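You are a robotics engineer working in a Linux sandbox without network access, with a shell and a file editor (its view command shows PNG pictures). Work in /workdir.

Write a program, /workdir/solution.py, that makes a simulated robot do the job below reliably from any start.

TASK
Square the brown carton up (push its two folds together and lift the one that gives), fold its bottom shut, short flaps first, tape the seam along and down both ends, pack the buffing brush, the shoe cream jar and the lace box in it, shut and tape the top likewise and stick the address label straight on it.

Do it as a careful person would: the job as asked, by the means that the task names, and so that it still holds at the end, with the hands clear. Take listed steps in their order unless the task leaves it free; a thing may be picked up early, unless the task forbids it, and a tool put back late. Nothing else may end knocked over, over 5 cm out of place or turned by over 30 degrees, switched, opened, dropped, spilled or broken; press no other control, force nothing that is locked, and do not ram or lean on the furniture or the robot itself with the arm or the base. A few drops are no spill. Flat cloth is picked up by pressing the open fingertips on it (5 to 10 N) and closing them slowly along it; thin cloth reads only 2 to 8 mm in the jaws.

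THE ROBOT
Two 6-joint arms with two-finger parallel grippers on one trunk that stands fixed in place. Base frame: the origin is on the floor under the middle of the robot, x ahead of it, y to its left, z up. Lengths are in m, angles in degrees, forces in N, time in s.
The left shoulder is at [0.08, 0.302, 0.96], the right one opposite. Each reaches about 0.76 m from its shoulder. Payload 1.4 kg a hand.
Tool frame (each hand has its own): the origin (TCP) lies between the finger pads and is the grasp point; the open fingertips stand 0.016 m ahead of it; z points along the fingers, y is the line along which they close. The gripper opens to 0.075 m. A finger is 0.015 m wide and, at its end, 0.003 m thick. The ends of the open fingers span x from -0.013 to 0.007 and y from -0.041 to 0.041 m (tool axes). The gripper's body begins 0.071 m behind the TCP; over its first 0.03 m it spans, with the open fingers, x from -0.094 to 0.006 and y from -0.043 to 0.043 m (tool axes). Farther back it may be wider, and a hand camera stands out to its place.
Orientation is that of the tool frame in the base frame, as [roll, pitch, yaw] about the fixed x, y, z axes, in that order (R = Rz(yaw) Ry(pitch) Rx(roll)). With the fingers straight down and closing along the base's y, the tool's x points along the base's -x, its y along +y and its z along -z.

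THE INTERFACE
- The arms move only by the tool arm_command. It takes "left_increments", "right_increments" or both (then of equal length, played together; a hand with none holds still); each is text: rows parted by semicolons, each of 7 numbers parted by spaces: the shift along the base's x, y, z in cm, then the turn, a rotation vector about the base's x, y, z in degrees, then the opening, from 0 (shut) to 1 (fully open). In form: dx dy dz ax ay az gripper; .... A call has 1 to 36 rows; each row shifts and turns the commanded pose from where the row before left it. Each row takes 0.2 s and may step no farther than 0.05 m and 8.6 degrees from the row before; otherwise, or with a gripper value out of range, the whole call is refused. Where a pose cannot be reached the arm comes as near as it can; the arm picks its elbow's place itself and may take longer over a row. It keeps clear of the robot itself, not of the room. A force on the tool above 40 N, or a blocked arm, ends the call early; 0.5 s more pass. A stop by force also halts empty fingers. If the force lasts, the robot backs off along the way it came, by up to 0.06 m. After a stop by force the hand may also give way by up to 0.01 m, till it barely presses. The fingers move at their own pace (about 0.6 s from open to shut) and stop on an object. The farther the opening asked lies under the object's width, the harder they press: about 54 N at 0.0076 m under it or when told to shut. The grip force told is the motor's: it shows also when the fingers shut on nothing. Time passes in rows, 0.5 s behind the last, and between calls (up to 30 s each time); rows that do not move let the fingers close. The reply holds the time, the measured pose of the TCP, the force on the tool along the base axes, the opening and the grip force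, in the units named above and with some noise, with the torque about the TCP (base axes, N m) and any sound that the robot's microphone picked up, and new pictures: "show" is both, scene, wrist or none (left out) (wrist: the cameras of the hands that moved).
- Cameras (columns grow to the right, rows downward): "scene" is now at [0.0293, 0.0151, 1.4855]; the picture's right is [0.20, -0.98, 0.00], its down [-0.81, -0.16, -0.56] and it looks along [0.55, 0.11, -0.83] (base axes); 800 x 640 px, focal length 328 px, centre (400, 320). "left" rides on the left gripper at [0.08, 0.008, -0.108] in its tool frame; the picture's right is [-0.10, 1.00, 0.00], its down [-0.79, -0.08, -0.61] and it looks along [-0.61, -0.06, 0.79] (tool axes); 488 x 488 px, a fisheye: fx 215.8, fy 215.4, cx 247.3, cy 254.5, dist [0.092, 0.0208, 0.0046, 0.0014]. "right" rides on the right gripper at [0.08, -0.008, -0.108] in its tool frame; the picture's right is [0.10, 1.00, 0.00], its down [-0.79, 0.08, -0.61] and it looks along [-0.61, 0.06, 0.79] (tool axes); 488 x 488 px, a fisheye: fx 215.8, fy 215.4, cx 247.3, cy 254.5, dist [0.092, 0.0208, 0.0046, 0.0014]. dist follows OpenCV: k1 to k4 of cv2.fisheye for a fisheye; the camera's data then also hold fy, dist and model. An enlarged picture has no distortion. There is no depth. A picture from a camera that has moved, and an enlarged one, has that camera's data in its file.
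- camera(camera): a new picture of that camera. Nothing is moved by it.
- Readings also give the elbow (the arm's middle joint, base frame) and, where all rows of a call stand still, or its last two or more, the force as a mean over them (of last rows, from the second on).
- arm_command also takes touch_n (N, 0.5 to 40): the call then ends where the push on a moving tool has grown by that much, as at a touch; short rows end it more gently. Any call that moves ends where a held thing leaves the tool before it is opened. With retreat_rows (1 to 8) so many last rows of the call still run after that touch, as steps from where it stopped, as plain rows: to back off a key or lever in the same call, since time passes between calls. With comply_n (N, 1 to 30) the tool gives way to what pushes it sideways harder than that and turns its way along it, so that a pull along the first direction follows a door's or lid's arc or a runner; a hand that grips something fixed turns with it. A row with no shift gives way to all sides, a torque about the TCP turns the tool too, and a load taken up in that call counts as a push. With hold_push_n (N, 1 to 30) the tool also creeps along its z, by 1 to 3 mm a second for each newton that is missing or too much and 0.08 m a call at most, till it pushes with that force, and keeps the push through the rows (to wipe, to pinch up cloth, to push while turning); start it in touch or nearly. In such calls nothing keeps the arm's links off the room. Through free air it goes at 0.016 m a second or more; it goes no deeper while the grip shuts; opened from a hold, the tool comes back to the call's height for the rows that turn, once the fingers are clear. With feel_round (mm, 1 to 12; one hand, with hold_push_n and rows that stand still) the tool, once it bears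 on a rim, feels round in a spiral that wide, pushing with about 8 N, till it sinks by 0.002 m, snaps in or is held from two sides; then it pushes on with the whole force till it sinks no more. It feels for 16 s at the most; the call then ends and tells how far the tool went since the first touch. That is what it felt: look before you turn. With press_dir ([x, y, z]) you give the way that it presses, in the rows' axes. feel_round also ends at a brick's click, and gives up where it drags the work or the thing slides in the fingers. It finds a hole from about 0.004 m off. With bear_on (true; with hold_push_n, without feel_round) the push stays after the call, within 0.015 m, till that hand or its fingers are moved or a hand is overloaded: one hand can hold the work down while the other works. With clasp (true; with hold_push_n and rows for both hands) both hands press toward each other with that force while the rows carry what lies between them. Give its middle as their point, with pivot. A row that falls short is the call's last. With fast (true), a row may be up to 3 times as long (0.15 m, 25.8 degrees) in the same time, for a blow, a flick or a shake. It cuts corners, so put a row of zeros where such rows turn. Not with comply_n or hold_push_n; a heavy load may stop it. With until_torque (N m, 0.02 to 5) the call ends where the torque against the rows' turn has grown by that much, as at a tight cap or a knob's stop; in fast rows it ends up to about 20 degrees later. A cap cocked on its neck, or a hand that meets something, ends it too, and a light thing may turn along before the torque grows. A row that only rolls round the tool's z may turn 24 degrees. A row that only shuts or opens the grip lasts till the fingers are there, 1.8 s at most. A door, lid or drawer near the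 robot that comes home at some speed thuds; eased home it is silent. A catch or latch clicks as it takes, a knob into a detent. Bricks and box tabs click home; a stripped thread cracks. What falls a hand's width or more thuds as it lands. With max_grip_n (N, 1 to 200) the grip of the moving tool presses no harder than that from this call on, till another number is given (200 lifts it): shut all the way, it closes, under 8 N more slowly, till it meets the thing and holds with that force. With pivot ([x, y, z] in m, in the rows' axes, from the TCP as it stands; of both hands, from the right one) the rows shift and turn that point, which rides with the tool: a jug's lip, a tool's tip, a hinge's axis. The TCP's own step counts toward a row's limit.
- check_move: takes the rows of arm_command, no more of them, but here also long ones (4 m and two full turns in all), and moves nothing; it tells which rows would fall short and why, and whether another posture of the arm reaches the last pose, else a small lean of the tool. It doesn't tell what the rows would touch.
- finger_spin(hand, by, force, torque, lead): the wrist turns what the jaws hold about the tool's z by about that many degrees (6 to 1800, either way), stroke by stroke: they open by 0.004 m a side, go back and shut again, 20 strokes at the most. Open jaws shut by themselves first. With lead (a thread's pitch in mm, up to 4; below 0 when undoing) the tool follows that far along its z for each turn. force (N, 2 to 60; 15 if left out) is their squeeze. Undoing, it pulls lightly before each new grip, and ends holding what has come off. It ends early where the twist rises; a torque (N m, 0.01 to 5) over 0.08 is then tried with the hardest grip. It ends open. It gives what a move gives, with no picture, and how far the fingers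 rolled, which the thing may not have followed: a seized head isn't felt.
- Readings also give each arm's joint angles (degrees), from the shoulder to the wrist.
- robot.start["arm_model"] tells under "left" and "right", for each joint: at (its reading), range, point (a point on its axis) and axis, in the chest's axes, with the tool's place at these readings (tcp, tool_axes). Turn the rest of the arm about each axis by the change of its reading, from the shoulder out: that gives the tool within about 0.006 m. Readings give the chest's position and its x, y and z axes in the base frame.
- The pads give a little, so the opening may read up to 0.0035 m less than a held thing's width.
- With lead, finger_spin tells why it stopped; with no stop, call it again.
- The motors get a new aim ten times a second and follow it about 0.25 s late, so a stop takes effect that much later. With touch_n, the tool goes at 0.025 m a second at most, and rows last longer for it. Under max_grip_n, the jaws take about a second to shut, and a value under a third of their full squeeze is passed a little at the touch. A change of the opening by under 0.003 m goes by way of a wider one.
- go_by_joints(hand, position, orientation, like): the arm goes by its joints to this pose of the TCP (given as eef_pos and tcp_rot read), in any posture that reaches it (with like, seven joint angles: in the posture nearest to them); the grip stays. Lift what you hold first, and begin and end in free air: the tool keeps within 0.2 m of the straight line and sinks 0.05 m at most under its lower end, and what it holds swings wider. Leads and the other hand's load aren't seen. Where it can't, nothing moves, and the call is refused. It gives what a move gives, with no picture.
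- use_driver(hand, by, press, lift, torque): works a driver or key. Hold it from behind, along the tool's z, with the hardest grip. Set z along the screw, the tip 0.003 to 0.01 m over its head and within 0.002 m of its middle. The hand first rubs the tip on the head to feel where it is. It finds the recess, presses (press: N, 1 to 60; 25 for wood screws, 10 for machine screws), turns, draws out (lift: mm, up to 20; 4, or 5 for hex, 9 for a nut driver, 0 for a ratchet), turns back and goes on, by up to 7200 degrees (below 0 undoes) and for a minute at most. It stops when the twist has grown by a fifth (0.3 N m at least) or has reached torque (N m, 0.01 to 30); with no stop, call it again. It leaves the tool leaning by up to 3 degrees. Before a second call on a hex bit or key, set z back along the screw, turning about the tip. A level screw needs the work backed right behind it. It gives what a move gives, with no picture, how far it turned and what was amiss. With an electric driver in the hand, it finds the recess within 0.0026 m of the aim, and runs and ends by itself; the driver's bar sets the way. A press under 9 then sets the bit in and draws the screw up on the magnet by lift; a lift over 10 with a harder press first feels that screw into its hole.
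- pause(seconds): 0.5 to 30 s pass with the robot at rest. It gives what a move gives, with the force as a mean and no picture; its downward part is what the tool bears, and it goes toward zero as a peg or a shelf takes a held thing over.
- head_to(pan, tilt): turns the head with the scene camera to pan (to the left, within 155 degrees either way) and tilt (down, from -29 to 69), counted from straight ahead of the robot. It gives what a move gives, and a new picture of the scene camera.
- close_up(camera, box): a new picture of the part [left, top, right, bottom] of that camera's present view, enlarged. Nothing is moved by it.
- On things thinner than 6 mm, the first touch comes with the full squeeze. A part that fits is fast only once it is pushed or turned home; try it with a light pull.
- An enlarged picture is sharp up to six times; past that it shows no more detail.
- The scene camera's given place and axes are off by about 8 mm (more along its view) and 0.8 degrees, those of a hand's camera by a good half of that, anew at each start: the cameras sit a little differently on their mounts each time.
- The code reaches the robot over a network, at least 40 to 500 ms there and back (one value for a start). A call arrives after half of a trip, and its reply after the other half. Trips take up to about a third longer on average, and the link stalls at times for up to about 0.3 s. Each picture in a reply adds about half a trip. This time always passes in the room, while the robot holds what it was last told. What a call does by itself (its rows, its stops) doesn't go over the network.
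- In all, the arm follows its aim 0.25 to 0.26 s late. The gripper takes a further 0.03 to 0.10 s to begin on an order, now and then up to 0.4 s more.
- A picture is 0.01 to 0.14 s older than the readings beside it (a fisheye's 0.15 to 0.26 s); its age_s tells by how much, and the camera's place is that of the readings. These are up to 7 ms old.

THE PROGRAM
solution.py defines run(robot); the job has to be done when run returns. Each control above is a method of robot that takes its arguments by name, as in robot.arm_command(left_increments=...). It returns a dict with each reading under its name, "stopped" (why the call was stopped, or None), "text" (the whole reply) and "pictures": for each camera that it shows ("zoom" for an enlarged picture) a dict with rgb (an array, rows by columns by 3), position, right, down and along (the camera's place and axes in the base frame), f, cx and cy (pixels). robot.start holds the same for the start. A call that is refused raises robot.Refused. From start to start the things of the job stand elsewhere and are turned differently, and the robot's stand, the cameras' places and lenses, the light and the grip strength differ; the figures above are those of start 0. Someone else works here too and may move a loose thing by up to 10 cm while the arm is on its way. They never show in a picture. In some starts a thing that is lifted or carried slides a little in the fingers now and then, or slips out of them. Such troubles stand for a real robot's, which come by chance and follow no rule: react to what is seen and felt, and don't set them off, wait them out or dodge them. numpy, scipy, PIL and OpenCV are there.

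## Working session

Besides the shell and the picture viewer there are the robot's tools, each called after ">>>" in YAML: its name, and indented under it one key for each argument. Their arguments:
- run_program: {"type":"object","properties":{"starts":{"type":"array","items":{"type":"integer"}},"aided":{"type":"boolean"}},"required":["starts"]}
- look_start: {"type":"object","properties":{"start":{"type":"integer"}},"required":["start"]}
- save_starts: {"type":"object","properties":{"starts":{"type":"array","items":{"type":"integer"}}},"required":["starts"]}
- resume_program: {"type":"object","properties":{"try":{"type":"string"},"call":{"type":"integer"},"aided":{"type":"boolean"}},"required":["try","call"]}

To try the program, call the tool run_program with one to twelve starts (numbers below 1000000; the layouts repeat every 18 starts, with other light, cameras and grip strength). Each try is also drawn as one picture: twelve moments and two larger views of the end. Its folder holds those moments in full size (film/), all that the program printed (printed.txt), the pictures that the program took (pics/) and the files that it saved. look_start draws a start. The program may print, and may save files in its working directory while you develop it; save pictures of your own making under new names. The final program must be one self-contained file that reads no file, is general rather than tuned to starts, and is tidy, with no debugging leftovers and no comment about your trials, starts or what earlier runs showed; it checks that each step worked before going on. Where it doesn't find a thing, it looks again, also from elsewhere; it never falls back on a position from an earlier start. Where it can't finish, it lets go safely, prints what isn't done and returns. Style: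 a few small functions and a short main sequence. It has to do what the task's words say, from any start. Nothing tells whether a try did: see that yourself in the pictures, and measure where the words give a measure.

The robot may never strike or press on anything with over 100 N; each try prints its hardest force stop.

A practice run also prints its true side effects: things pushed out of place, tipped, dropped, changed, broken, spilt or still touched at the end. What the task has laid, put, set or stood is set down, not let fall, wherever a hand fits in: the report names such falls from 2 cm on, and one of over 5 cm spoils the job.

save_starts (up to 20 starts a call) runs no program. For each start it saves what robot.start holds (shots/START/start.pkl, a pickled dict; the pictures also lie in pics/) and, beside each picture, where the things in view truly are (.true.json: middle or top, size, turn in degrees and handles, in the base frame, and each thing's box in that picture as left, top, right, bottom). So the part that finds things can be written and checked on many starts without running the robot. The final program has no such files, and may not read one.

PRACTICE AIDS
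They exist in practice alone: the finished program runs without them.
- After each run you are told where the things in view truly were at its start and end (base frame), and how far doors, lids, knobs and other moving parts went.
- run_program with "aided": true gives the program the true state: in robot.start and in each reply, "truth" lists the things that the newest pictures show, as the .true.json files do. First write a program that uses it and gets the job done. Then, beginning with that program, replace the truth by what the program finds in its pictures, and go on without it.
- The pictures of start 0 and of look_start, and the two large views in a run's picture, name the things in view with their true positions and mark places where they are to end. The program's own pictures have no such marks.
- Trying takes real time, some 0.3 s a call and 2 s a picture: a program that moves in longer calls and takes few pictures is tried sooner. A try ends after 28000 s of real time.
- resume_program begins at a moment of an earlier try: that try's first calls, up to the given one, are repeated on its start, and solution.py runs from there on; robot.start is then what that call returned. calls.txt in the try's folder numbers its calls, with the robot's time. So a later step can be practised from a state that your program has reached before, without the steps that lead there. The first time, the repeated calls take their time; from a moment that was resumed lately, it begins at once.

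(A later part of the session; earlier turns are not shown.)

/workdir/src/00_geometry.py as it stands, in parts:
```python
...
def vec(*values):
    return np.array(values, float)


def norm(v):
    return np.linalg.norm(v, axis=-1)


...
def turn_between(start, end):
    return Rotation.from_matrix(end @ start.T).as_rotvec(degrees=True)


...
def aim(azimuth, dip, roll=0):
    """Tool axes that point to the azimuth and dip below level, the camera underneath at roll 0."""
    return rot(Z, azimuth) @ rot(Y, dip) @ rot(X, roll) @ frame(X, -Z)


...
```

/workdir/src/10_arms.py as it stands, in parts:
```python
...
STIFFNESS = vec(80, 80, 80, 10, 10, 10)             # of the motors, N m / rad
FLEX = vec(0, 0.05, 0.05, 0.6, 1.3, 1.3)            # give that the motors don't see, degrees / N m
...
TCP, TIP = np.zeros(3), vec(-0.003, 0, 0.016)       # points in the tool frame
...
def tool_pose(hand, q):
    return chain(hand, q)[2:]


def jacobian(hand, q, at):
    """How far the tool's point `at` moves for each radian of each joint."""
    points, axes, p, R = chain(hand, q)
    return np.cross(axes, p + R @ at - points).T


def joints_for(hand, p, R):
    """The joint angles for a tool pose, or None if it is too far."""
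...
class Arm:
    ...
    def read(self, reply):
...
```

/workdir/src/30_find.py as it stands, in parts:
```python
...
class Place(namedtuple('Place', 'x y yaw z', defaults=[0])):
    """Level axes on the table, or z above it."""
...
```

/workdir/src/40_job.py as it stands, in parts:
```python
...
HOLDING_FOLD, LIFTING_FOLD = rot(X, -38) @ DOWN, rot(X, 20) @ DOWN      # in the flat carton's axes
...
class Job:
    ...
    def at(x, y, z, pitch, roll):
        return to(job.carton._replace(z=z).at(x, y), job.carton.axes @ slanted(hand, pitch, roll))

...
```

>>> run_program:
  starts: [7]
  aided: true

```text
start 7: the program ran to its end; ended at 51 s after 110 calls; force stops 0; side effects: none; picture: runs/073_start7/film.png
truly, at the start (base frame, m): buffing brush middle [0.284, 0.287, 0.757], turned -11.0 degrees; brown carton inside top [0.365, 0.104, 0.818], turned -88.0 degrees; shoe cream jar middle [0.468, -0.39, 0.76], turned 88.0 degrees; lace box middle [0.284, 0.387, 0.752], turned -175.0 degrees; address label middle [0.428, 0.343, 0.815], turned -91.0 degrees; brown carton back bottom flap middle [0.326, -0.048, 0.751], turned to 0.0 degrees (shut 90.0, open 0.0); brown carton front bottom flap middle [0.321, 0.102, 0.742], turned to 0.0 degrees (shut 90.0, open 0.0); brown carton back wall middle [0.415, -0.045, 0.751], turned to 178.0 degrees (shut 90.0, open 0.0); brown carton left bottom flap middle [0.323, 0.137, 0.748], turned to 0.0 degrees (shut 90.0, open 0.0); label feeder middle [0.454, 0.342, 0.777], turned -91.0 degrees; brown carton left wall middle [0.408, 0.14, 0.748], turned to 2.0 degrees (shut 90.0, open 0.0); brown carton back top flap middle [0.503, -0.042, 0.751], turned to 0.0 degrees (shut 90.0, open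 0.0); brown carton front top flap middle [0.498, 0.108, 0.742], turned to 0.0 degrees (shut 90.0, open 0.0); brown carton left top flap middle [0.493, 0.143, 0.748], turned to 0.0 degrees (shut 90.0, open 0.0); red tape gun middle [0.441, -0.264, 0.769], turned 1.0 degrees
truly, at the end (base frame, m): buffing brush middle [0.284, 0.287, 0.757], turned -11.0 degrees; brown carton inside top [0.365, 0.104, 0.818], turned -88.0 degrees; shoe cream jar middle [0.468, -0.39, 0.76], turned 88.0 degrees; lace box middle [0.284, 0.387, 0.752], turned -175.0 degrees; address label middle [0.428, 0.343, 0.815], turned -91.0 degrees; label feeder middle [0.454, 0.342, 0.777], turned -91.0 degrees; red tape gun middle [0.441, -0.264, 0.769], turned 1.0 degrees; brown carton left bottom flap middle [0.323, 0.137, 0.748], turned to 0.0 degrees (shut 90.0, open 0.0); brown carton left wall middle [0.408, 0.14, 0.748], turned to 2.0 degrees (shut 90.0, open 0.0); brown carton front bottom flap middle [0.321, 0.102, 0.742], turned to 0.0 degrees (shut 90.0, open 0.0); brown carton right bottom flap middle [0.331, -0.083, 0.744], turned to -0.0 degrees (shut 90.0, open 0.0); brown carton left top flap middle [0.493, 0.143, 0.748], turned to 0.0 degrees (shut 90.0, open 0.0); brown carton right wall middle [0.416, -0.08, 0.744], turned to 2.0 degrees (shut 90.0, open 0.0); brown carton back bottom flap middle [0.326, -0.048, 0.751], turned to 0.0 degrees (shut 90.0, open 0.0); brown carton front top flap middle [0.498, 0.108, 0.742], turned to 0.0 degrees (shut 90.0, open 0.0); brown carton back wall middle [0.415, -0.045, 0.751], turned to 178.0 degrees (shut 90.0, open 0.0)
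truly, parts that move: brown carton back bottom flap turns from 90 (shut) to 0 (open) degrees: 0 at the start, 0 to 0 on the way, 0 at the end; brown carton front bottom flap turns from 90 (shut) to 0 (open) degrees: 0 at the start, 0 to 0 on the way, 0 at the end; brown carton back wall turns from 90 (shut) to 0 (open) degrees: 178 at the start, 178 to 178 on the way, 178 at the end; brown carton left bottom flap turns from 90 (shut) to 0 (open) degrees: 0 at the start, 0 to 0 on the way, 0 at the end; brown carton left wall turns from 90 (shut) to 0 (open) degrees: 2 at the start, 2 to 2 on the way, 2 at the end; brown carton back top flap turns from 90 (shut) to 0 (open) degrees: 0 at the start, 0 to 0 on the way, 0 at the end; brown carton front top flap turns from 90 (shut) to 0 (open) degrees: 0 at the start, 0 to 0 on the way, 0 at the end; brown carton left top flap turns from 90 (shut) to 0 (open) degrees: 0 at the start, 0 to 0 on the way, 0 at the end
```

```bash
cd /workdir; cut -c1-500 runs/073_start7/log.txt
```

```text
-35 0.76 0 ['-20:0.26B', '0:0.17B', '20:0.15B']
-35 0.76 45 ['-20:0.29B', '0:0.15B', '20:0.12B']
-35 0.76 90 ['-20:0.24B', '0:0.18B', '20:0.17B']
-35 0.76 -60 ['-20:0.20B', '0:0.21B', '20:0.21B']
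-35 0.8 0 ['-20:0.19B', '0:0.17B', '20:0.16B']
-35 0.8 45 ['-20:0.17B', '0:0.14B', '20:0.14B']
-35 0.8 90 ['-20:0.20B', '0:0.18B', '20:0.17B']
-35 0.8 -60 ['-20:0.20B', '0:0.21B', '20:0.21B']
-35 0.85 0 ['-20:0.19B', '0:0.16B', '20:0.16B']
-35 0.85 45 ['-20:0.14B', '0:0.14B', '20:0.14B']
-35 0.85 90 ['-20:0.17B', '0:0.17B', '20:0.17B']
-35 0.85 -60 ['-20:0.17B', '0:0.18B', '20:0.18B']
left hand would fall short: row 12, 13, 14, 15, 16, 17, 18, 19, 20, 21, 22, 23 (row 12: the arm would meet the robot's body; short by 0.013 m and 0.0 degrees; no clear posture reaches the last pose from here)
0 0.76 0 ['-20:0.23B', '0:0.14B', '20:ok']
0 0.76 45 ['-20:0.21B', '0:0.14B', '20:0.13B']
0 0.76 90 ['-20:0.16B', '0:0.16B', '20:0.16B']
0 0.76 -60 ['-20:0.16B', '0:0.15B', '20:0.14B']
0 0.8 0 ['-20:0.17B', '0:0.15B', '20:ok']
0 0.8 45 ['-20:0.16B', '0:0.14B', '20:0.13B']
0 0.8 90 ['-20:0.16B', '0:0.16B', '20:0.16B']
0 0.8 -60 ['-20:0.16B', '0:0.15B', '20:0.14B']
0 0.85 0 ['-20:0.19B', '0:0.16B', '20:0.12B']
0 0.85 45 ['-20:0.13B', '0:0.13B', '20:0.13B']
0 0.85 90 ['-20:0.14B', '0:0.14B', '20:0.15B']
0 0.85 -60 ['-20:0.14B', '0:0.14B', '20:0.14B']
40 0.76 0 ['-20:0.28B', '0:0.16B', '20:0.15B']
40 0.76 45 ['-20:0.21B', '0:0.20B', '20:0.19B']
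40 0.76 90 ['-20:0.22B', '0:0.22B', '20:0.22B']
40 0.76 -60 ['-20:0.19B', '0:0.17B', '20:0.15B']
40 0.8 0 ['-20:0.19B', '0:0.16B', '20:0.16B']
40 0.8 45 ['-20:0.21B', '0:0.20B', '20:0.19B']
40 0.8 90 ['-20:0.21B', '0:0.22B', '20:0.22B']
40 0.8 -60 ['-20:0.19B', '0:0.17B', '20:0.16B']
40 0.85 0 ['-20:0.19B', '0:0.16B', '20:0.17B']
40 0.85 45 ['-20:0.19B', '0:0.19B', '20:0.19B']
40 0.85 90 ['-20:0.19B', '0:0.19B', '20:0.21B']
40 0.85 -60 ['-20:0.16B', '0:0.16B', '20:0.16B']
```

```bash
cd /workdir; awk '/== 3 /,0' runs/072_start10/log.txt | grep -v "\. roll:" | cut -c1-170 | sed 's/^\[\([0-9]*\) t[0-9]*\] */\1 /'
```

```text
176 == 3 stand it bottom up real 317
177 carton (355 -27 2) [-4.] 0.96 0.014 true (363 -12 4) z742 tilt 0 Kw:99 lw:81 rw:81
178 . tip_over:1208 l 359 138 856 lag -1 -1 3 g63 | r 371 -190 859 lag 2 -1 -1 g64
179 . tip_over:1209 l 361 113 819 lag -2 -2 -0 g63 | r 373 -166 821 lag -2 0 -2 g64
180 . tip_over:1210 l 357 110 818 lag 2 1 1 g63 | r 372 -165 818 lag -1 -0 0 g64
181 . tip_over:1211 l 365 89 818 lag -5 -3 1 g63 | r 373 -145 820 lag -2 4 -2 g64
182 . tip_over:1214 l 360 72 868 lag 0 -3 7 g63 | r 363 -163 873 lag -3 4 2 g64
183 . tip_over:1217 l 358 70 852 lag 2 -2 2 g64 | r 366 -163 862 lag -6 4 -8 g64
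184 . tip_over:1218 l 360 117 881 lag 0 1 6 g63 | r 360 -208 887 lag -0 -0 -0 g64
185 . tip_over:1219 l 313 332 953 lag -4 -0 5 g63 | r 302 -331 961 lag -1 1 -1 g64
186 carton (360 -46 0) [ 0. -3. -1.  2.] 0.93 0.020 true (368 -43 1) z866 tilt 90 lw:88 rw:88
186 == 4 fold the bottom shut real 336
187 carton (360 -46 0) [ 0. -3. -1.  2.] 0.93 0.020 true (368 -43 1) z866 tilt 90 lw:88 rw:88
188 . crease_short_flap:1287 l 360 81 958 lag -0 2 7 g0 | r 362 -174 889 lag -2 1 -3 g0
189 . crease_short_flap:1288 l 360 83 962 lag -0 0 2 g0 | r 361 -173 887 lag -1 -1 -0 g0
190 . crease_short_flap:1289 l 359 20 912 lag 1 -7 -4 g0 | r 362 -159 888 lag -2 -2 -2 g0
191 . crease_short_flap:1292 l 360 80 976 lag 0 -1 4 g0 | r 358 -200 886 lag 2 -1 0 g0
192 carton (360 -36 -2) [ 0. -4.  1. 60.] 0.92 0.023 true (368 -28 2) z866 tilt 90 Kw:94 lb:50 lw:86 rw:86
193 . crease_short_flap:1287 l 364 92 885 lag -1 -1 1 g0 | r 356 -166 960 lag 1 2 4 g0
194 . crease_short_flap:1288 l 364 91 885 lag -1 1 2 g0 | r 355 -164 965 lag 2 -1 -0 g0
195 . crease_short_flap:1289 l 369 79 887 lag -6 1 -0 g0 | r 359 -98 915 lag -0 2 -7 g0
196 . crease_short_flap:1292 l 364 119 884 lag -0 0 3 g0 | r 355 -160 982 lag 2 -1 -1 g0
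197 carton (361 -38 -1) [ 2. -5. 60. 60.] 0.93 0.021 true (370 -33 0) z866 tilt 90 Kw:92 lb:50 lw:88 rb:48 rw:88
198 . set_short_flap:1307 l 362 48 958 lag -0 0 2 g0 | r 282 -104 977 lag 2 -1 -3 g33
199 . set_short_flap:1310 l 363 48 959 lag -1 -0 1 g0 | r 282 -104 974 lag 1 -1 0 g33
200 . set_short_flap:1311 r 283 -103 974 lag 0 -2 1 g3
201 . set_short_flap:1312 l 364 31 875 lag -2 3 -4 g0 | r 285 -104 974 lag -2 -1 0 g3
203 . set_short_flap:1316 l 366 74 981 lag -4 1 -0 g0 | r 285 -103 974 lag -1 -1 0 g3
204 . set_short_flap:1317 r 285 -104 972 lag -2 -0 3 g34
205 . set_short_flap:1318 r 283 -145 1019 lag 0 -0 -0 g34
206 carton (367 -38 1) [ 1. -5. 60. 85.] 0.94 0.018 true (376 -33 2) z866 tilt 90 Kw:93 lb:86 lw:87 rb:48 rw:87
207 . set_short_flap:1307 l 292 27 974 lag -3 1 1 g34 | r 369 -125 956 lag -0 1 4 g0
208 . set_short_flap:1310 l 288 27 972 lag 1 1 2 g34 | r 367 -123 959 lag 2 -0 1 g0
209 . set_short_flap:1311 l 288 27 972 lag 1 1 2 g3
210 . set_short_flap:1312 l 287 28 973 lag 1 0 2 g3 | r 367 -109 870 lag 1 -1 1 g0
212 . set_short_flap:1316 l 286 27 972 lag 3 1 2 g3 | r 368 -151 978 lag 2 0 3 g0
213 . set_short_flap:1317 l 286 29 972 lag 3 -1 3 g34
214 . set_short_flap:1318 l 288 68 1019 lag -1 1 -1 g34
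215 carton (361 -38 1) [ 2. -4. 85. 85.] 0.91 0.010 true (369 -33 2) z866 tilt 90 Kw:93 lb:86 lw:87 rb:95 rw:87
216 . fold_long_flaps:1345 r 349 -328 996 lag 1 -2 4 g0
217 . take_long_flap:1323 l 281 28 974 lag 2 1 0 g34
218 . take_long_flap:1324 l 282 28 972 lag 1 0 2 g34
219 . take_long_flap:1325 l 283 29 971 lag -0 -0 3 g3
220 . fold_long_flaps:1347 l 348 -109 972 lag 0 -2 3 g3
221 . fold_long_flaps:1348 l 348 -110 971 lag -0 -1 3 g3
222 . crease_long_flap:1332 l 374 -86 959 lag 3 1 1 g3
223 . crease_long_flap:1333 l 363 -96 968 lag 0 -1 3 g3
224 . crease_long_flap:1334 l 363 -97 971 lag -0 0 -1 g30
225 . crease_long_flap:1335 l 350 -57 1009 lag -3 1 2 g30
226 carton (451 -110 44) [22. -2. 85. 85.] 0.68 0.009 true (455 -102 43) z866 tilt 90 Kw:92 fb:17 lb:87 lw:88 rb:91 rw:88
227 . take_long_flap:1323 l 460 -6 974 lag -2 -1 1 g34
228 . take_long_flap:1324 l 459 -10 977 lag -1 3 -3 g34
229 . take_long_flap:1325 l 459 -11 977 lag -1 3 -3 g3
230 . fold_long_flaps:1366 r 450 -220 972 lag 2 -1 5 g0
231 . fold_long_flaps:1367 r 450 -221 976 lag 2 0 1 g0
232 . fold_long_flaps:1368 l 459 -11 977 lag -2 3 -3 g3 | r 498 -180 923 lag -4 0 -2 g0
233 . crease_long_flap:1332 l 430 -40 963 lag -0 5 -4 g3
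234 . crease_long_flap:1333 l 445 -26 974 lag -2 3 -4 g3
235 . crease_long_flap:1334 l 445 -25 974 lag -2 3 -3 g30
236 . crease_long_flap:1335 l 405 -7 1011 lag -2 2 1 g30
237 carton (451 -115 46) [90. 16. 85. 85.] 0.80 0.012 true (455 -108 46) z866 tilt 90 Kb:18 Kw:92 fb:90 lb:90 lw:88 rb:91 rw:88
238 . fold_long_flaps:1373 l 475 -30 981 lag -5 1 -3 g33
239 . fold_long_flaps:1374 l 471 -29 971 lag 0 0 8 g33
240 . fold_long_flaps:1375 l 434 -67 925 lag -5 -5 -4 g33
241 . fold_long_flaps:1376 l 421 -80 923 lag -3 -4 -3 g33
242 . fold_long_flaps:1378 r 347 -328 997 lag 3 -2 3 g75
243 carton (449 -117 46) [90. 90. 90. 90.] 0.75 0.009 true (452 -111 46) z866 tilt 90 Kb:90 Kw:92 fb:90 ft:4 lb:91 lw:88 rb:91 rw:88
243 == 5 tape the bottom real 537
244 . hover:933 r 481 -436 862 lag -1 0 -0 g48
245 . hover:934 r 478 -437 826 lag 1 2 1 g48
246 . look_down:921 r 478 -435 826 lag 1 -0 1 g48
248 locate tape gun wrist (488 -488 -104) 0.96 0.00 true (498 -484 -104) z769 tilt 0
249 . pick:950 r 482 -438 766 lag 1 0 1 g48
250 . pick:951 r 482 -437 766 lag 1 -0 1 g48
251 . pick:952 r 482 -438 766 lag -0 -0 1 g22
253 . pick:958 r 480 -436 853 lag 3 -2 9 g22
253 picked tape gun gap 0.0218
254 carton (449 -117 46) [90. 90. 90. 90.] 0.75 0.011 true (452 -111 46) z866 tilt 90 Kb:90 Kw:92 fb:90 lb:91 lw:88 rb:91 rw:88
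255 . tape:1465 r 470 -299 1065 lag -0 -1 5 g22
256 . tape:1468 r 558 -228 876 lag 7 -0 1 g22
257 . tape:1469 r 564 -227 873 lag 0 -0 4 g22
258 . tape:1469 r 564 -227 874 lag 0 -1 3 g22
259 gun roller in gun -5 0 -10 now 11 -159 -38
259 true roller 9 -164 -40
260 . round_edge:1454 r 554 -215 861 lag -2 -1 5 g22
261 . round_edge:1455 r 550 -214 864 lag 2 -1 3 g22
262 roll -126 -50 e88 N0.0 at 1 -125 -52 steer [-0.4 -0.   0.4] rips 0 
263 roll -126 -50 e88 N1.5 at 2 -124 -52 steer [-1.  -0.   0.9] rips 0 
264 roll -126 -50 e88 N2.5 at 1 -126 -51 steer [-1.5 -0.   1.4] rips 0 
265 roll -126 -50 e88 N3.5 at 1 -127 -50 steer [-1.5 -0.   1.5] rips 0 
265 landed -5 0 -10
266 roll -126 -39 e88 N4.5 at 1 -129 -38 steer [-1.5 -0.   1.4] rips 1 RIP
267 roll -126 -28 e88 N4.5 at 1 -129 -29 steer [-1.5 -0.   1.5] rips 2 RIP
268 roll -126 -18 e88 N4.5 at -0 -129 -18 steer [-1.5  0.   1.5] rips 2 
269 roll -126 -7 e88 N4.5 at -1 -129 -7 steer [-1.3  0.   1.4] rips 3 RIP
270 . round_edge:1454 r 524 -186 938 lag -1 -1 -0 g22
271 . round_edge:1455 r 523 -188 937 lag 0 0 0 g22
272 roll -102 16 e88 N0.0 at 1 -103 17 steer [-0.1  0.   0. ] rips 3 
273 roll -102 16 e88 N1.5 at 2 -103 17 steer [-0.5  0.1  0. ] rips 3 
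274 roll -102 16 e88 N2.5 at 1 -105 17 steer [-0.8  0.1  0. ] rips 3 
275 roll -102 16 e88 N3.5 at 2 -105 17 steer [-1.2  0.2  0. ] rips 4 RIP
275 landed -5 0 -10
277 roll -92 16 e88 N6.0 at -0 -99 19 steer [-0.9  0.8  0. ] rips 4 
278 roll -81 16 e88 N6.0 at 1 -84 19 steer [-1.1  0.8  0. ] rips 5 RIP
279 roll -71 16 e88 N6.0 at 0 -73 19 steer [-1.1  0.9  0. ] rips 5 
280 roll -61 16 e88 N6.0 at 0 -61 20 steer [-1.1  0.9  0. ] rips 6 RIP
281 roll -50 16 e88 N6.0 at 0 -50 20 steer [-1.2  0.9  0. ] rips 7 RIP
282 roll -40 16 e88 N6.0 at 1 -41 20 steer [-1.4  0.9  0. ] rips 7 
283 . tape:1478 l 422 -80 924 lag -4 -4 -3 g33
284 . tape:1479 l 469 -9 965 lag 2 -1 1 g0
285 roll -30 16 e86 N6.0 at 1 -27 20 steer [-1.5  0.8  0. ] rips 8 RIP
286 roll -20 16 e84 N6.0 at 0 -19 21 steer [-1.5  0.8  0. ] rips 8 
287 roll -10 16 e82 N6.0 at 0 -11 21 steer [-1.5  0.8  0. ] rips 9 RIP
288 roll 1 16 e77 N6.0 at 0 -0 21 steer [-1.5  0.9  0. ] rips 9 
289 roll 11 16 e72 N6.0 at -0 9 21 steer [-1.5  1.   0. ] rips 9 
290 roll 22 16 e67 N6.0 at 1 20 22 steer [-1.5  1.1  0. ] rips 9 
291 roll 32 16 e62 N6.0 at 1 31 22 steer [-1.5  1.4  0. ] rips 10 RIP
292 roll 43 16 e56 N6.0 at 2 43 21 steer [-1.5  1.5  0. ] rips 10 
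293 roll 53 16 e51 N6.0 at 3 52 21 steer [-1.5  1.5  0. ] rips 11 RIP
294 roll 64 16 e46 N6.0 at 3 63 21 steer [-1.5  1.5  0. ] rips 12 RIP
295 roll 74 16 e41 N6.0 at 0 73 20 steer [-1.5  1.5  0. ] rips 12 
296 roll 85 16 e36 N6.0 at -2 82 19 steer [-1.5  1.5  0. ] rips 12 
297 . tape:1483 l 470 -66 928 lag 3 3 -8 g0
298 roll 95 16 e36 N4.5 at -1 91 18 steer [-1.5  1.5  0. ] rips 12 
299 roll 105 16 e36 N4.5 at -1 102 19 steer [-1.5  1.5  0. ] rips 12 
300 . round_edge:1454 r 355 -21 910 lag 1 -5 -1 g22
301 . round_edge:1455 r 355 -23 906 lag 0 -3 3 g22
302 >> ['stopped in row 1 (left hand): the arm was blocked (hand on something outside); the commanded pose is now the measured one']
302 FAILED tape the bottom   File "solution.py", line 1625, in new    r=old(*a,**k); f(r,*a,**k); return r  File "solution.py", line 343, in send    self.take(self
302 l 475 -69 938 lag 0 0 0 | r 348 -27 891 lag 0 0 0
303 true (454 -109 46) z866 tilt 90 Kb:90 Kw:92 fb:90 lb:90 lw:88 rb:91 rw:88
```

```bash
cd /workdir; python3 - <<'E'
import glob,cv2,numpy as np
f=sorted(glob.glob('runs/072_start10/pics/*_scene.png'),key=lambda s:int(s.split('/')[-1].split('_')[0]))[-1]
a=cv2.imread(f)[150:400,250:560]; a=cv2.resize(a,None,fx=2.4,fy=2.4,interpolation=cv2.INTER_CUBIC)
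b=cv2.imread('runs/072_start10/film.png')[600:,700:1220]; b=cv2.resize(b,None,fx=1.5,fy=1.5)
cv2.imwrite('v/a.png',np.hstack([a,b[:600]]))
E
cat dev/ta.py | cut -c1-260
```

```text
def fetch_gun(b,u):
    travel(b,'right',A(0.42,-0.43,0.93),DOWN,0.8)
    p,G,K=take_gun(b,1,10,4); b.go(right=to(p+Z*0.08),v=0.05)
    b.go(right=[to(A(0.42,-0.40,0.90),rot(Z,-140)@K),to(A(0.47,-0.30,1.07),gun_R(u,90)@K)]); b.R.use(K.T@(ROLLER-GRIP)); return K
LOG=[]
def gun_truth(b,K,fix=False):
    b.cam(); t=b.truth['red tape gun']; G=b.R.Rm@K.T; mine=b.R.tcp-G@GRIP; hd=A(t['handles'][0])-t['centre']
    LOG.append((b.R.joints.tolist(),b.R.push.tolist(),b.R.at.tolist(),t))
    w=np.cross(unit(G@A(-0.097,-0.018,0)),unit(hd)); roller=A(t['centre'])+Rot.from_rotvec(w).as_matrix()@G@ROLLER
    if fix: b.R.use(b.R.Rm.T@(roller-b.R.tcp))
    return roller
def stiffness(a): J=jac(a.hand,a.q,a.point())[:3]; return np.linalg.inv(J@np.diag(1/STIFF)@J.T)
def felt(a):
    J=jac(a.hand,a.q,a.point())[:3]; tau=np.radians(a.q-a.qm)*STIFF; W=1/np.sqrt(STIFF)
    return a.push+np.linalg.lstsq(J.T*W[:,None],tau*W,rcond=None)[0]
def tape(b,c,yaw):
    F=rot(Z,yaw); u=F@Y; K=fetch_gun(b,u); R=b.R; state=dict(T=0.,side=0.)
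    def at(l,h,e,push=0): return to(c+u*l+Z*h,gun_R(u,e)@K,push=push)
    def show(tag,zoom=True):
        b.carton(tag)
        if zoom: b.zoom('scene',R.now(),75,b.last)
    def step(l,h,e,way,N,tries=2):
        w=np.radians(way); t=np.cos(w)*u+np.sin(w)*Z; n=np.cos(w)*Z-np.sin(w)*u
        for _ in range(tries):
            b.go(right=at(l,h,e,t*state['T']+F@X*state['side']-n*N),v=0.04); err=R.lag(); k=stiffness(R)@(err-n*(n@err))
            state['T']=np.clip(state['T']+0.5*k@t,0,2); state['side']=np.clip(state['side']+0.5*k@F@X,-3,3)
            if np.linalg.norm(err-n*(n@err))<0.005: break
        print('   l %4.0f h %3.0f at'%(l*1e3,h*1e3),(F.T@(R.now()-c)*1e3).round(),'T %.1f side %.1f'%(state['T'],state['side']),'felt',(F.T@felt(R)).round(1))
        if np.linalg.norm(R.lag())>0.022: show('lost'); raise SystemExit
    b.go(right=[at(-0.175,0.03,88),at(-0.16,-0.04,88)]); b.settle('right'); gun_truth(b,K,True); b.go(right=at(-0.145,-0.045,88)); b.settle('right'); print('moved',stand_pose(b),c,yaw)
    def true(): print('      true',(F.T@(gun_truth(b,K)-c)*1e3).round(),(F.T@(stand_pose(b,'  ')[0]-c)*1e3).round())
    for N in(0,1,1.5,2,2.5,3,3.5,4): print('N',N); step(-0.1256,-0.05,88,90,N,1)
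    true()
    for h in np.arange(-0.045,-0.004,0.005): step(-0.1256,h,88,90,4,1)
    true()
    step(-0.1256,0.004,88,90,0,1); state.update(T=0,side=0); step(-0.122,0.018,88,45,0,1); step(-0.102,0.019,88,0,0,2)
    for N in(1,1.5,2,2.5,3,3.5,4): print('N',N); step(-0.102,0.016,88,0,N,1)
    true()
    for l in(-0.096,-0.09,-0.084,-0.078,-0.072,-0.066,-0.06,-0.04): step(l,0.016,88,0,6,1)
    true()
    b.go(to(push=0),v=0.05); T=F@aim(-133,26); spot=c+F@A(0.055,0.02,0.004)
    b.go([to(b.L.p+Z*0.02+u*0.03),to(spot+Z*0.02-T[:,2]*0.06,T,0,at=TIP)],w=60)
    for l,e in((-0.01,82),(0.02,70),(0.05,55),(0.075,43),(0.085,36)): step(l,0.016,e,0,6)
    b.go([to(spot+Z*0.012),to(spot),to(push=-Z*12)],v=0.06); b.rep('hold'); true()
    for l in(0.09,0.095,0.1,0.105): step(l,0.016,36,0,4,1)
    step(0.108,0.016,36,0,0,1); step(0.12,0.017,36,-30,0,1); step(0.13,0.004,36,-60,0,2); step(0.128,-0.008,36,-90,0,2)
    for N in(1,1.5,2,2.5,3,3.5,4,4.5): print('N',N); step(0.1256,-0.008,36,-90,N,1)
    true()
    for h in np.arange(-0.013,-0.056,-0.005): step(0.1256,h,36,-90,4.5,1)
    true(); show('down'); step(0.1256,-0.05,36,-90,0,1)
    b.go([to(push=0),to(spot+Z*0.03-T[:,2]*0.08),to(A(0.42,0.25,0.97),aim(-40,60))],w=60)
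    for e in(42,48,54,60,66): step(0.1256,-0.05,e,-90,0,1)
    for l,h in((0.14,-0.04),(0.16,-0.02),(0.17,0),(0.17,0.03)): step(l,h,60,-90,0,1)
    b.go(right=at(0.17,0.06,62),v=0.08); b.go(right=[at(0,0.08,80),at(-0.2,0.08,88)]); b.carton('away'); b.zoom('scene',c,75,b.last)
    return K
```

View /workdir/v/a.png

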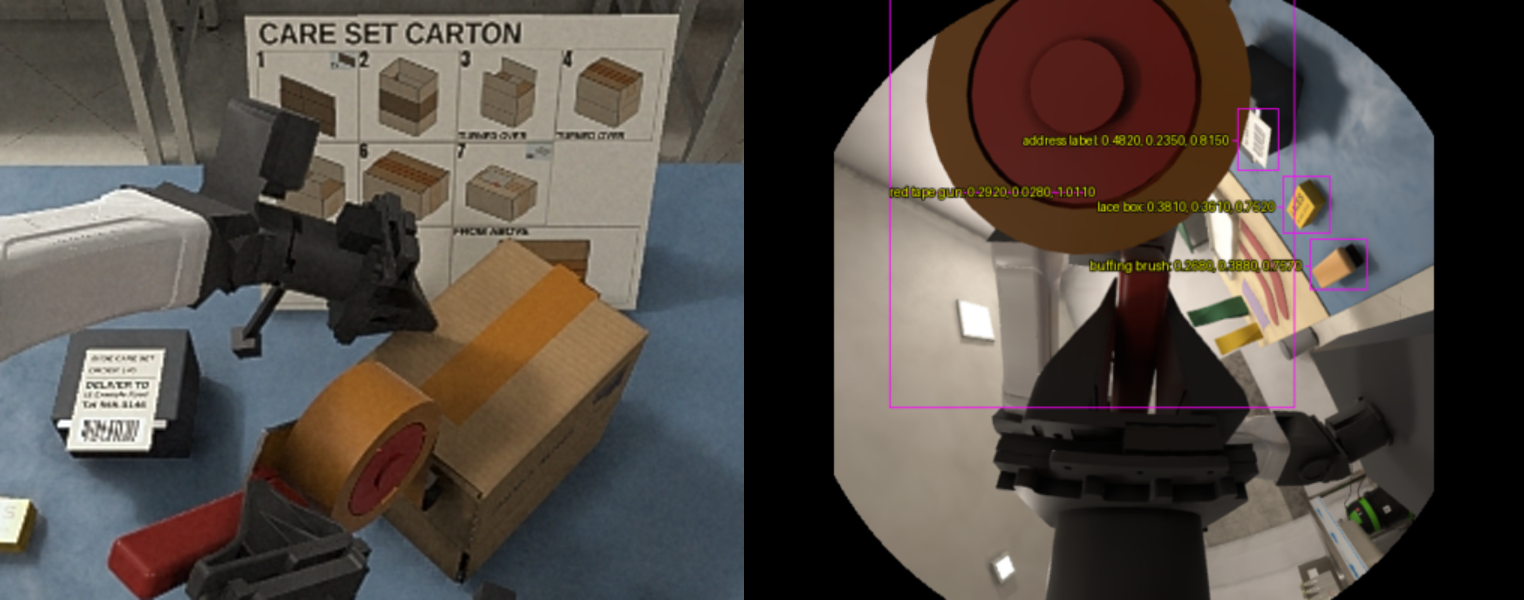

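```bash
cd /workdir; cat > dev/t1.py <<'E'
exec(open('dev/off.py').read())
def off(hand,p,R,at,push,tag):
    q=joints_for(hand,p-R@at,R); tau=jacobian(hand,q,at).T@push; dq=FLEX*tau+np.degrees(tau/STIFFNESS); p0,R0=tool_pose(hand,q+FLEX*tau); p1,R1=tool_pose(hand,q+dq)
    print(tag,'pos %.0f ang %.0f'%(1e3*norm(p1-p0),norm(turn_between(R0,R1))),'dq',np.degrees(tau/STIFFNESS).round(1),'tau',tau.round(1))
lid=Place(0.449,-0.117,46,0.1765); A=lid.axes
off('left',lid.at(0.055,0.02,0.004),A@aim(-133,26),TIP,-Z*14,'hold 14 ok')
off('left',lid.at(0.055,0.02,0.004),A@aim(-133,26),TIP,-Z*14+A[:,1]*2,'hold 14+2 blocked')
off('left',vec(0.421,-0.08,0.923),A@aim(-90,52),TIP,-Z*16,'hook 16 ok')
off('right',vec(0.39,-0.23,0.75),LIFTING_FOLD,TIP-Y*0.0375,Y*24,'crack r ok')
off('left',vec(0.39,0.14,0.74),HOLDING_FOLD,TIP+Y*0.0375,-Y*18-Z*6,'crack l ok')
off('right',vec(0.498,-0.18,0.923),A@aim(0,55),TIP,-Z*11,'press 11 ok')
E
python3 dev/t1.py; grep -rh "blocked" runs/*/printed.txt | cut -c1-250 | sort | uniq -c | sort -rn | head
```

```text
hold 14 ok pos 107 ang 20 dq [ 0.   5.2  3.7 10.4  6.8 -0. ] tau [ 0.   7.2  5.1  1.8  1.2 -0. ]
hold 14+2 blocked pos 114 ang 23 dq [-0.   5.2  4.  12.2  6.3  0.3] tau [-0.1  7.3  5.6  2.1  1.1  0.1]
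hook 16 ok pos 112 ang 22 dq [ 0.   5.8  4.3 11.5 -0.3 -0. ] tau [ 0.   8.1  6.   2.  -0.1 -0. ]
crack r ok pos 106 ang 26 dq [  5.7  -0.4  -0.8  -4.1 -24.9   5.3] tau [ 7.9 -0.6 -1.2 -0.7 -4.3  0.9]
crack l ok pos 58 ang 14 dq [  4.3   0.9  -0.4  -5.4 -12.9   2.5] tau [ 5.9  1.2 -0.6 -1.  -2.3  0.4]
press 11 ok pos 61 ang 12 dq [ 0.   3.4  2.7  5.9  2.3 -0. ] tau [ 0.   4.8  3.8  1.   0.4 -0. ]
      1 FAILED tape the bottom Failed('stopped in row 1 (left hand): the arm was blocked (hand on something outside); the commanded pose is now the measured one')
      1    >> t299 ['stopped in row 1 (left hand): the arm was blocked (hand on something outside); the commanded pose is now the measured one']
      1    >> t296 ['stopped in row 16 (left hand): the arm was blocked (hand on something outside); the commanded pose is now the measured one']
      1    >> t288 ['stopped in row 13 (left hand): the arm was blocked (hand on something outside); the commanded pose is now the measured one']
      1    >> t287 ['stopped in row 14 (left hand): the arm was blocked (hand on something outside); the commanded pose is now the measured one']
      1    >> t215 ['stopped in row 13 (left hand): the arm was blocked (hand on something outside); the commanded pose is now the measured one']
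      1    >> t199 ['stopped in row 5 (left hand): the arm was blocked (hand on something outside); the commanded pose is now the measured one']
      1    >> stopped in row 4 (left hand): the arm was blocked; the commanded pose is now the measured one ['stops so far: 1', 'stopped in row 4 (left hand): the arm was blocked; the commanded pose is now the measured one']
      1    >> stopped in row 2 (right hand): the arm was blocked (hand on something outside); the commanded pose is now the measured one ['stops so far: 2', 'stopped in row 2 (right hand): the arm was blocked (hand on something outside); the commanded pose i
```

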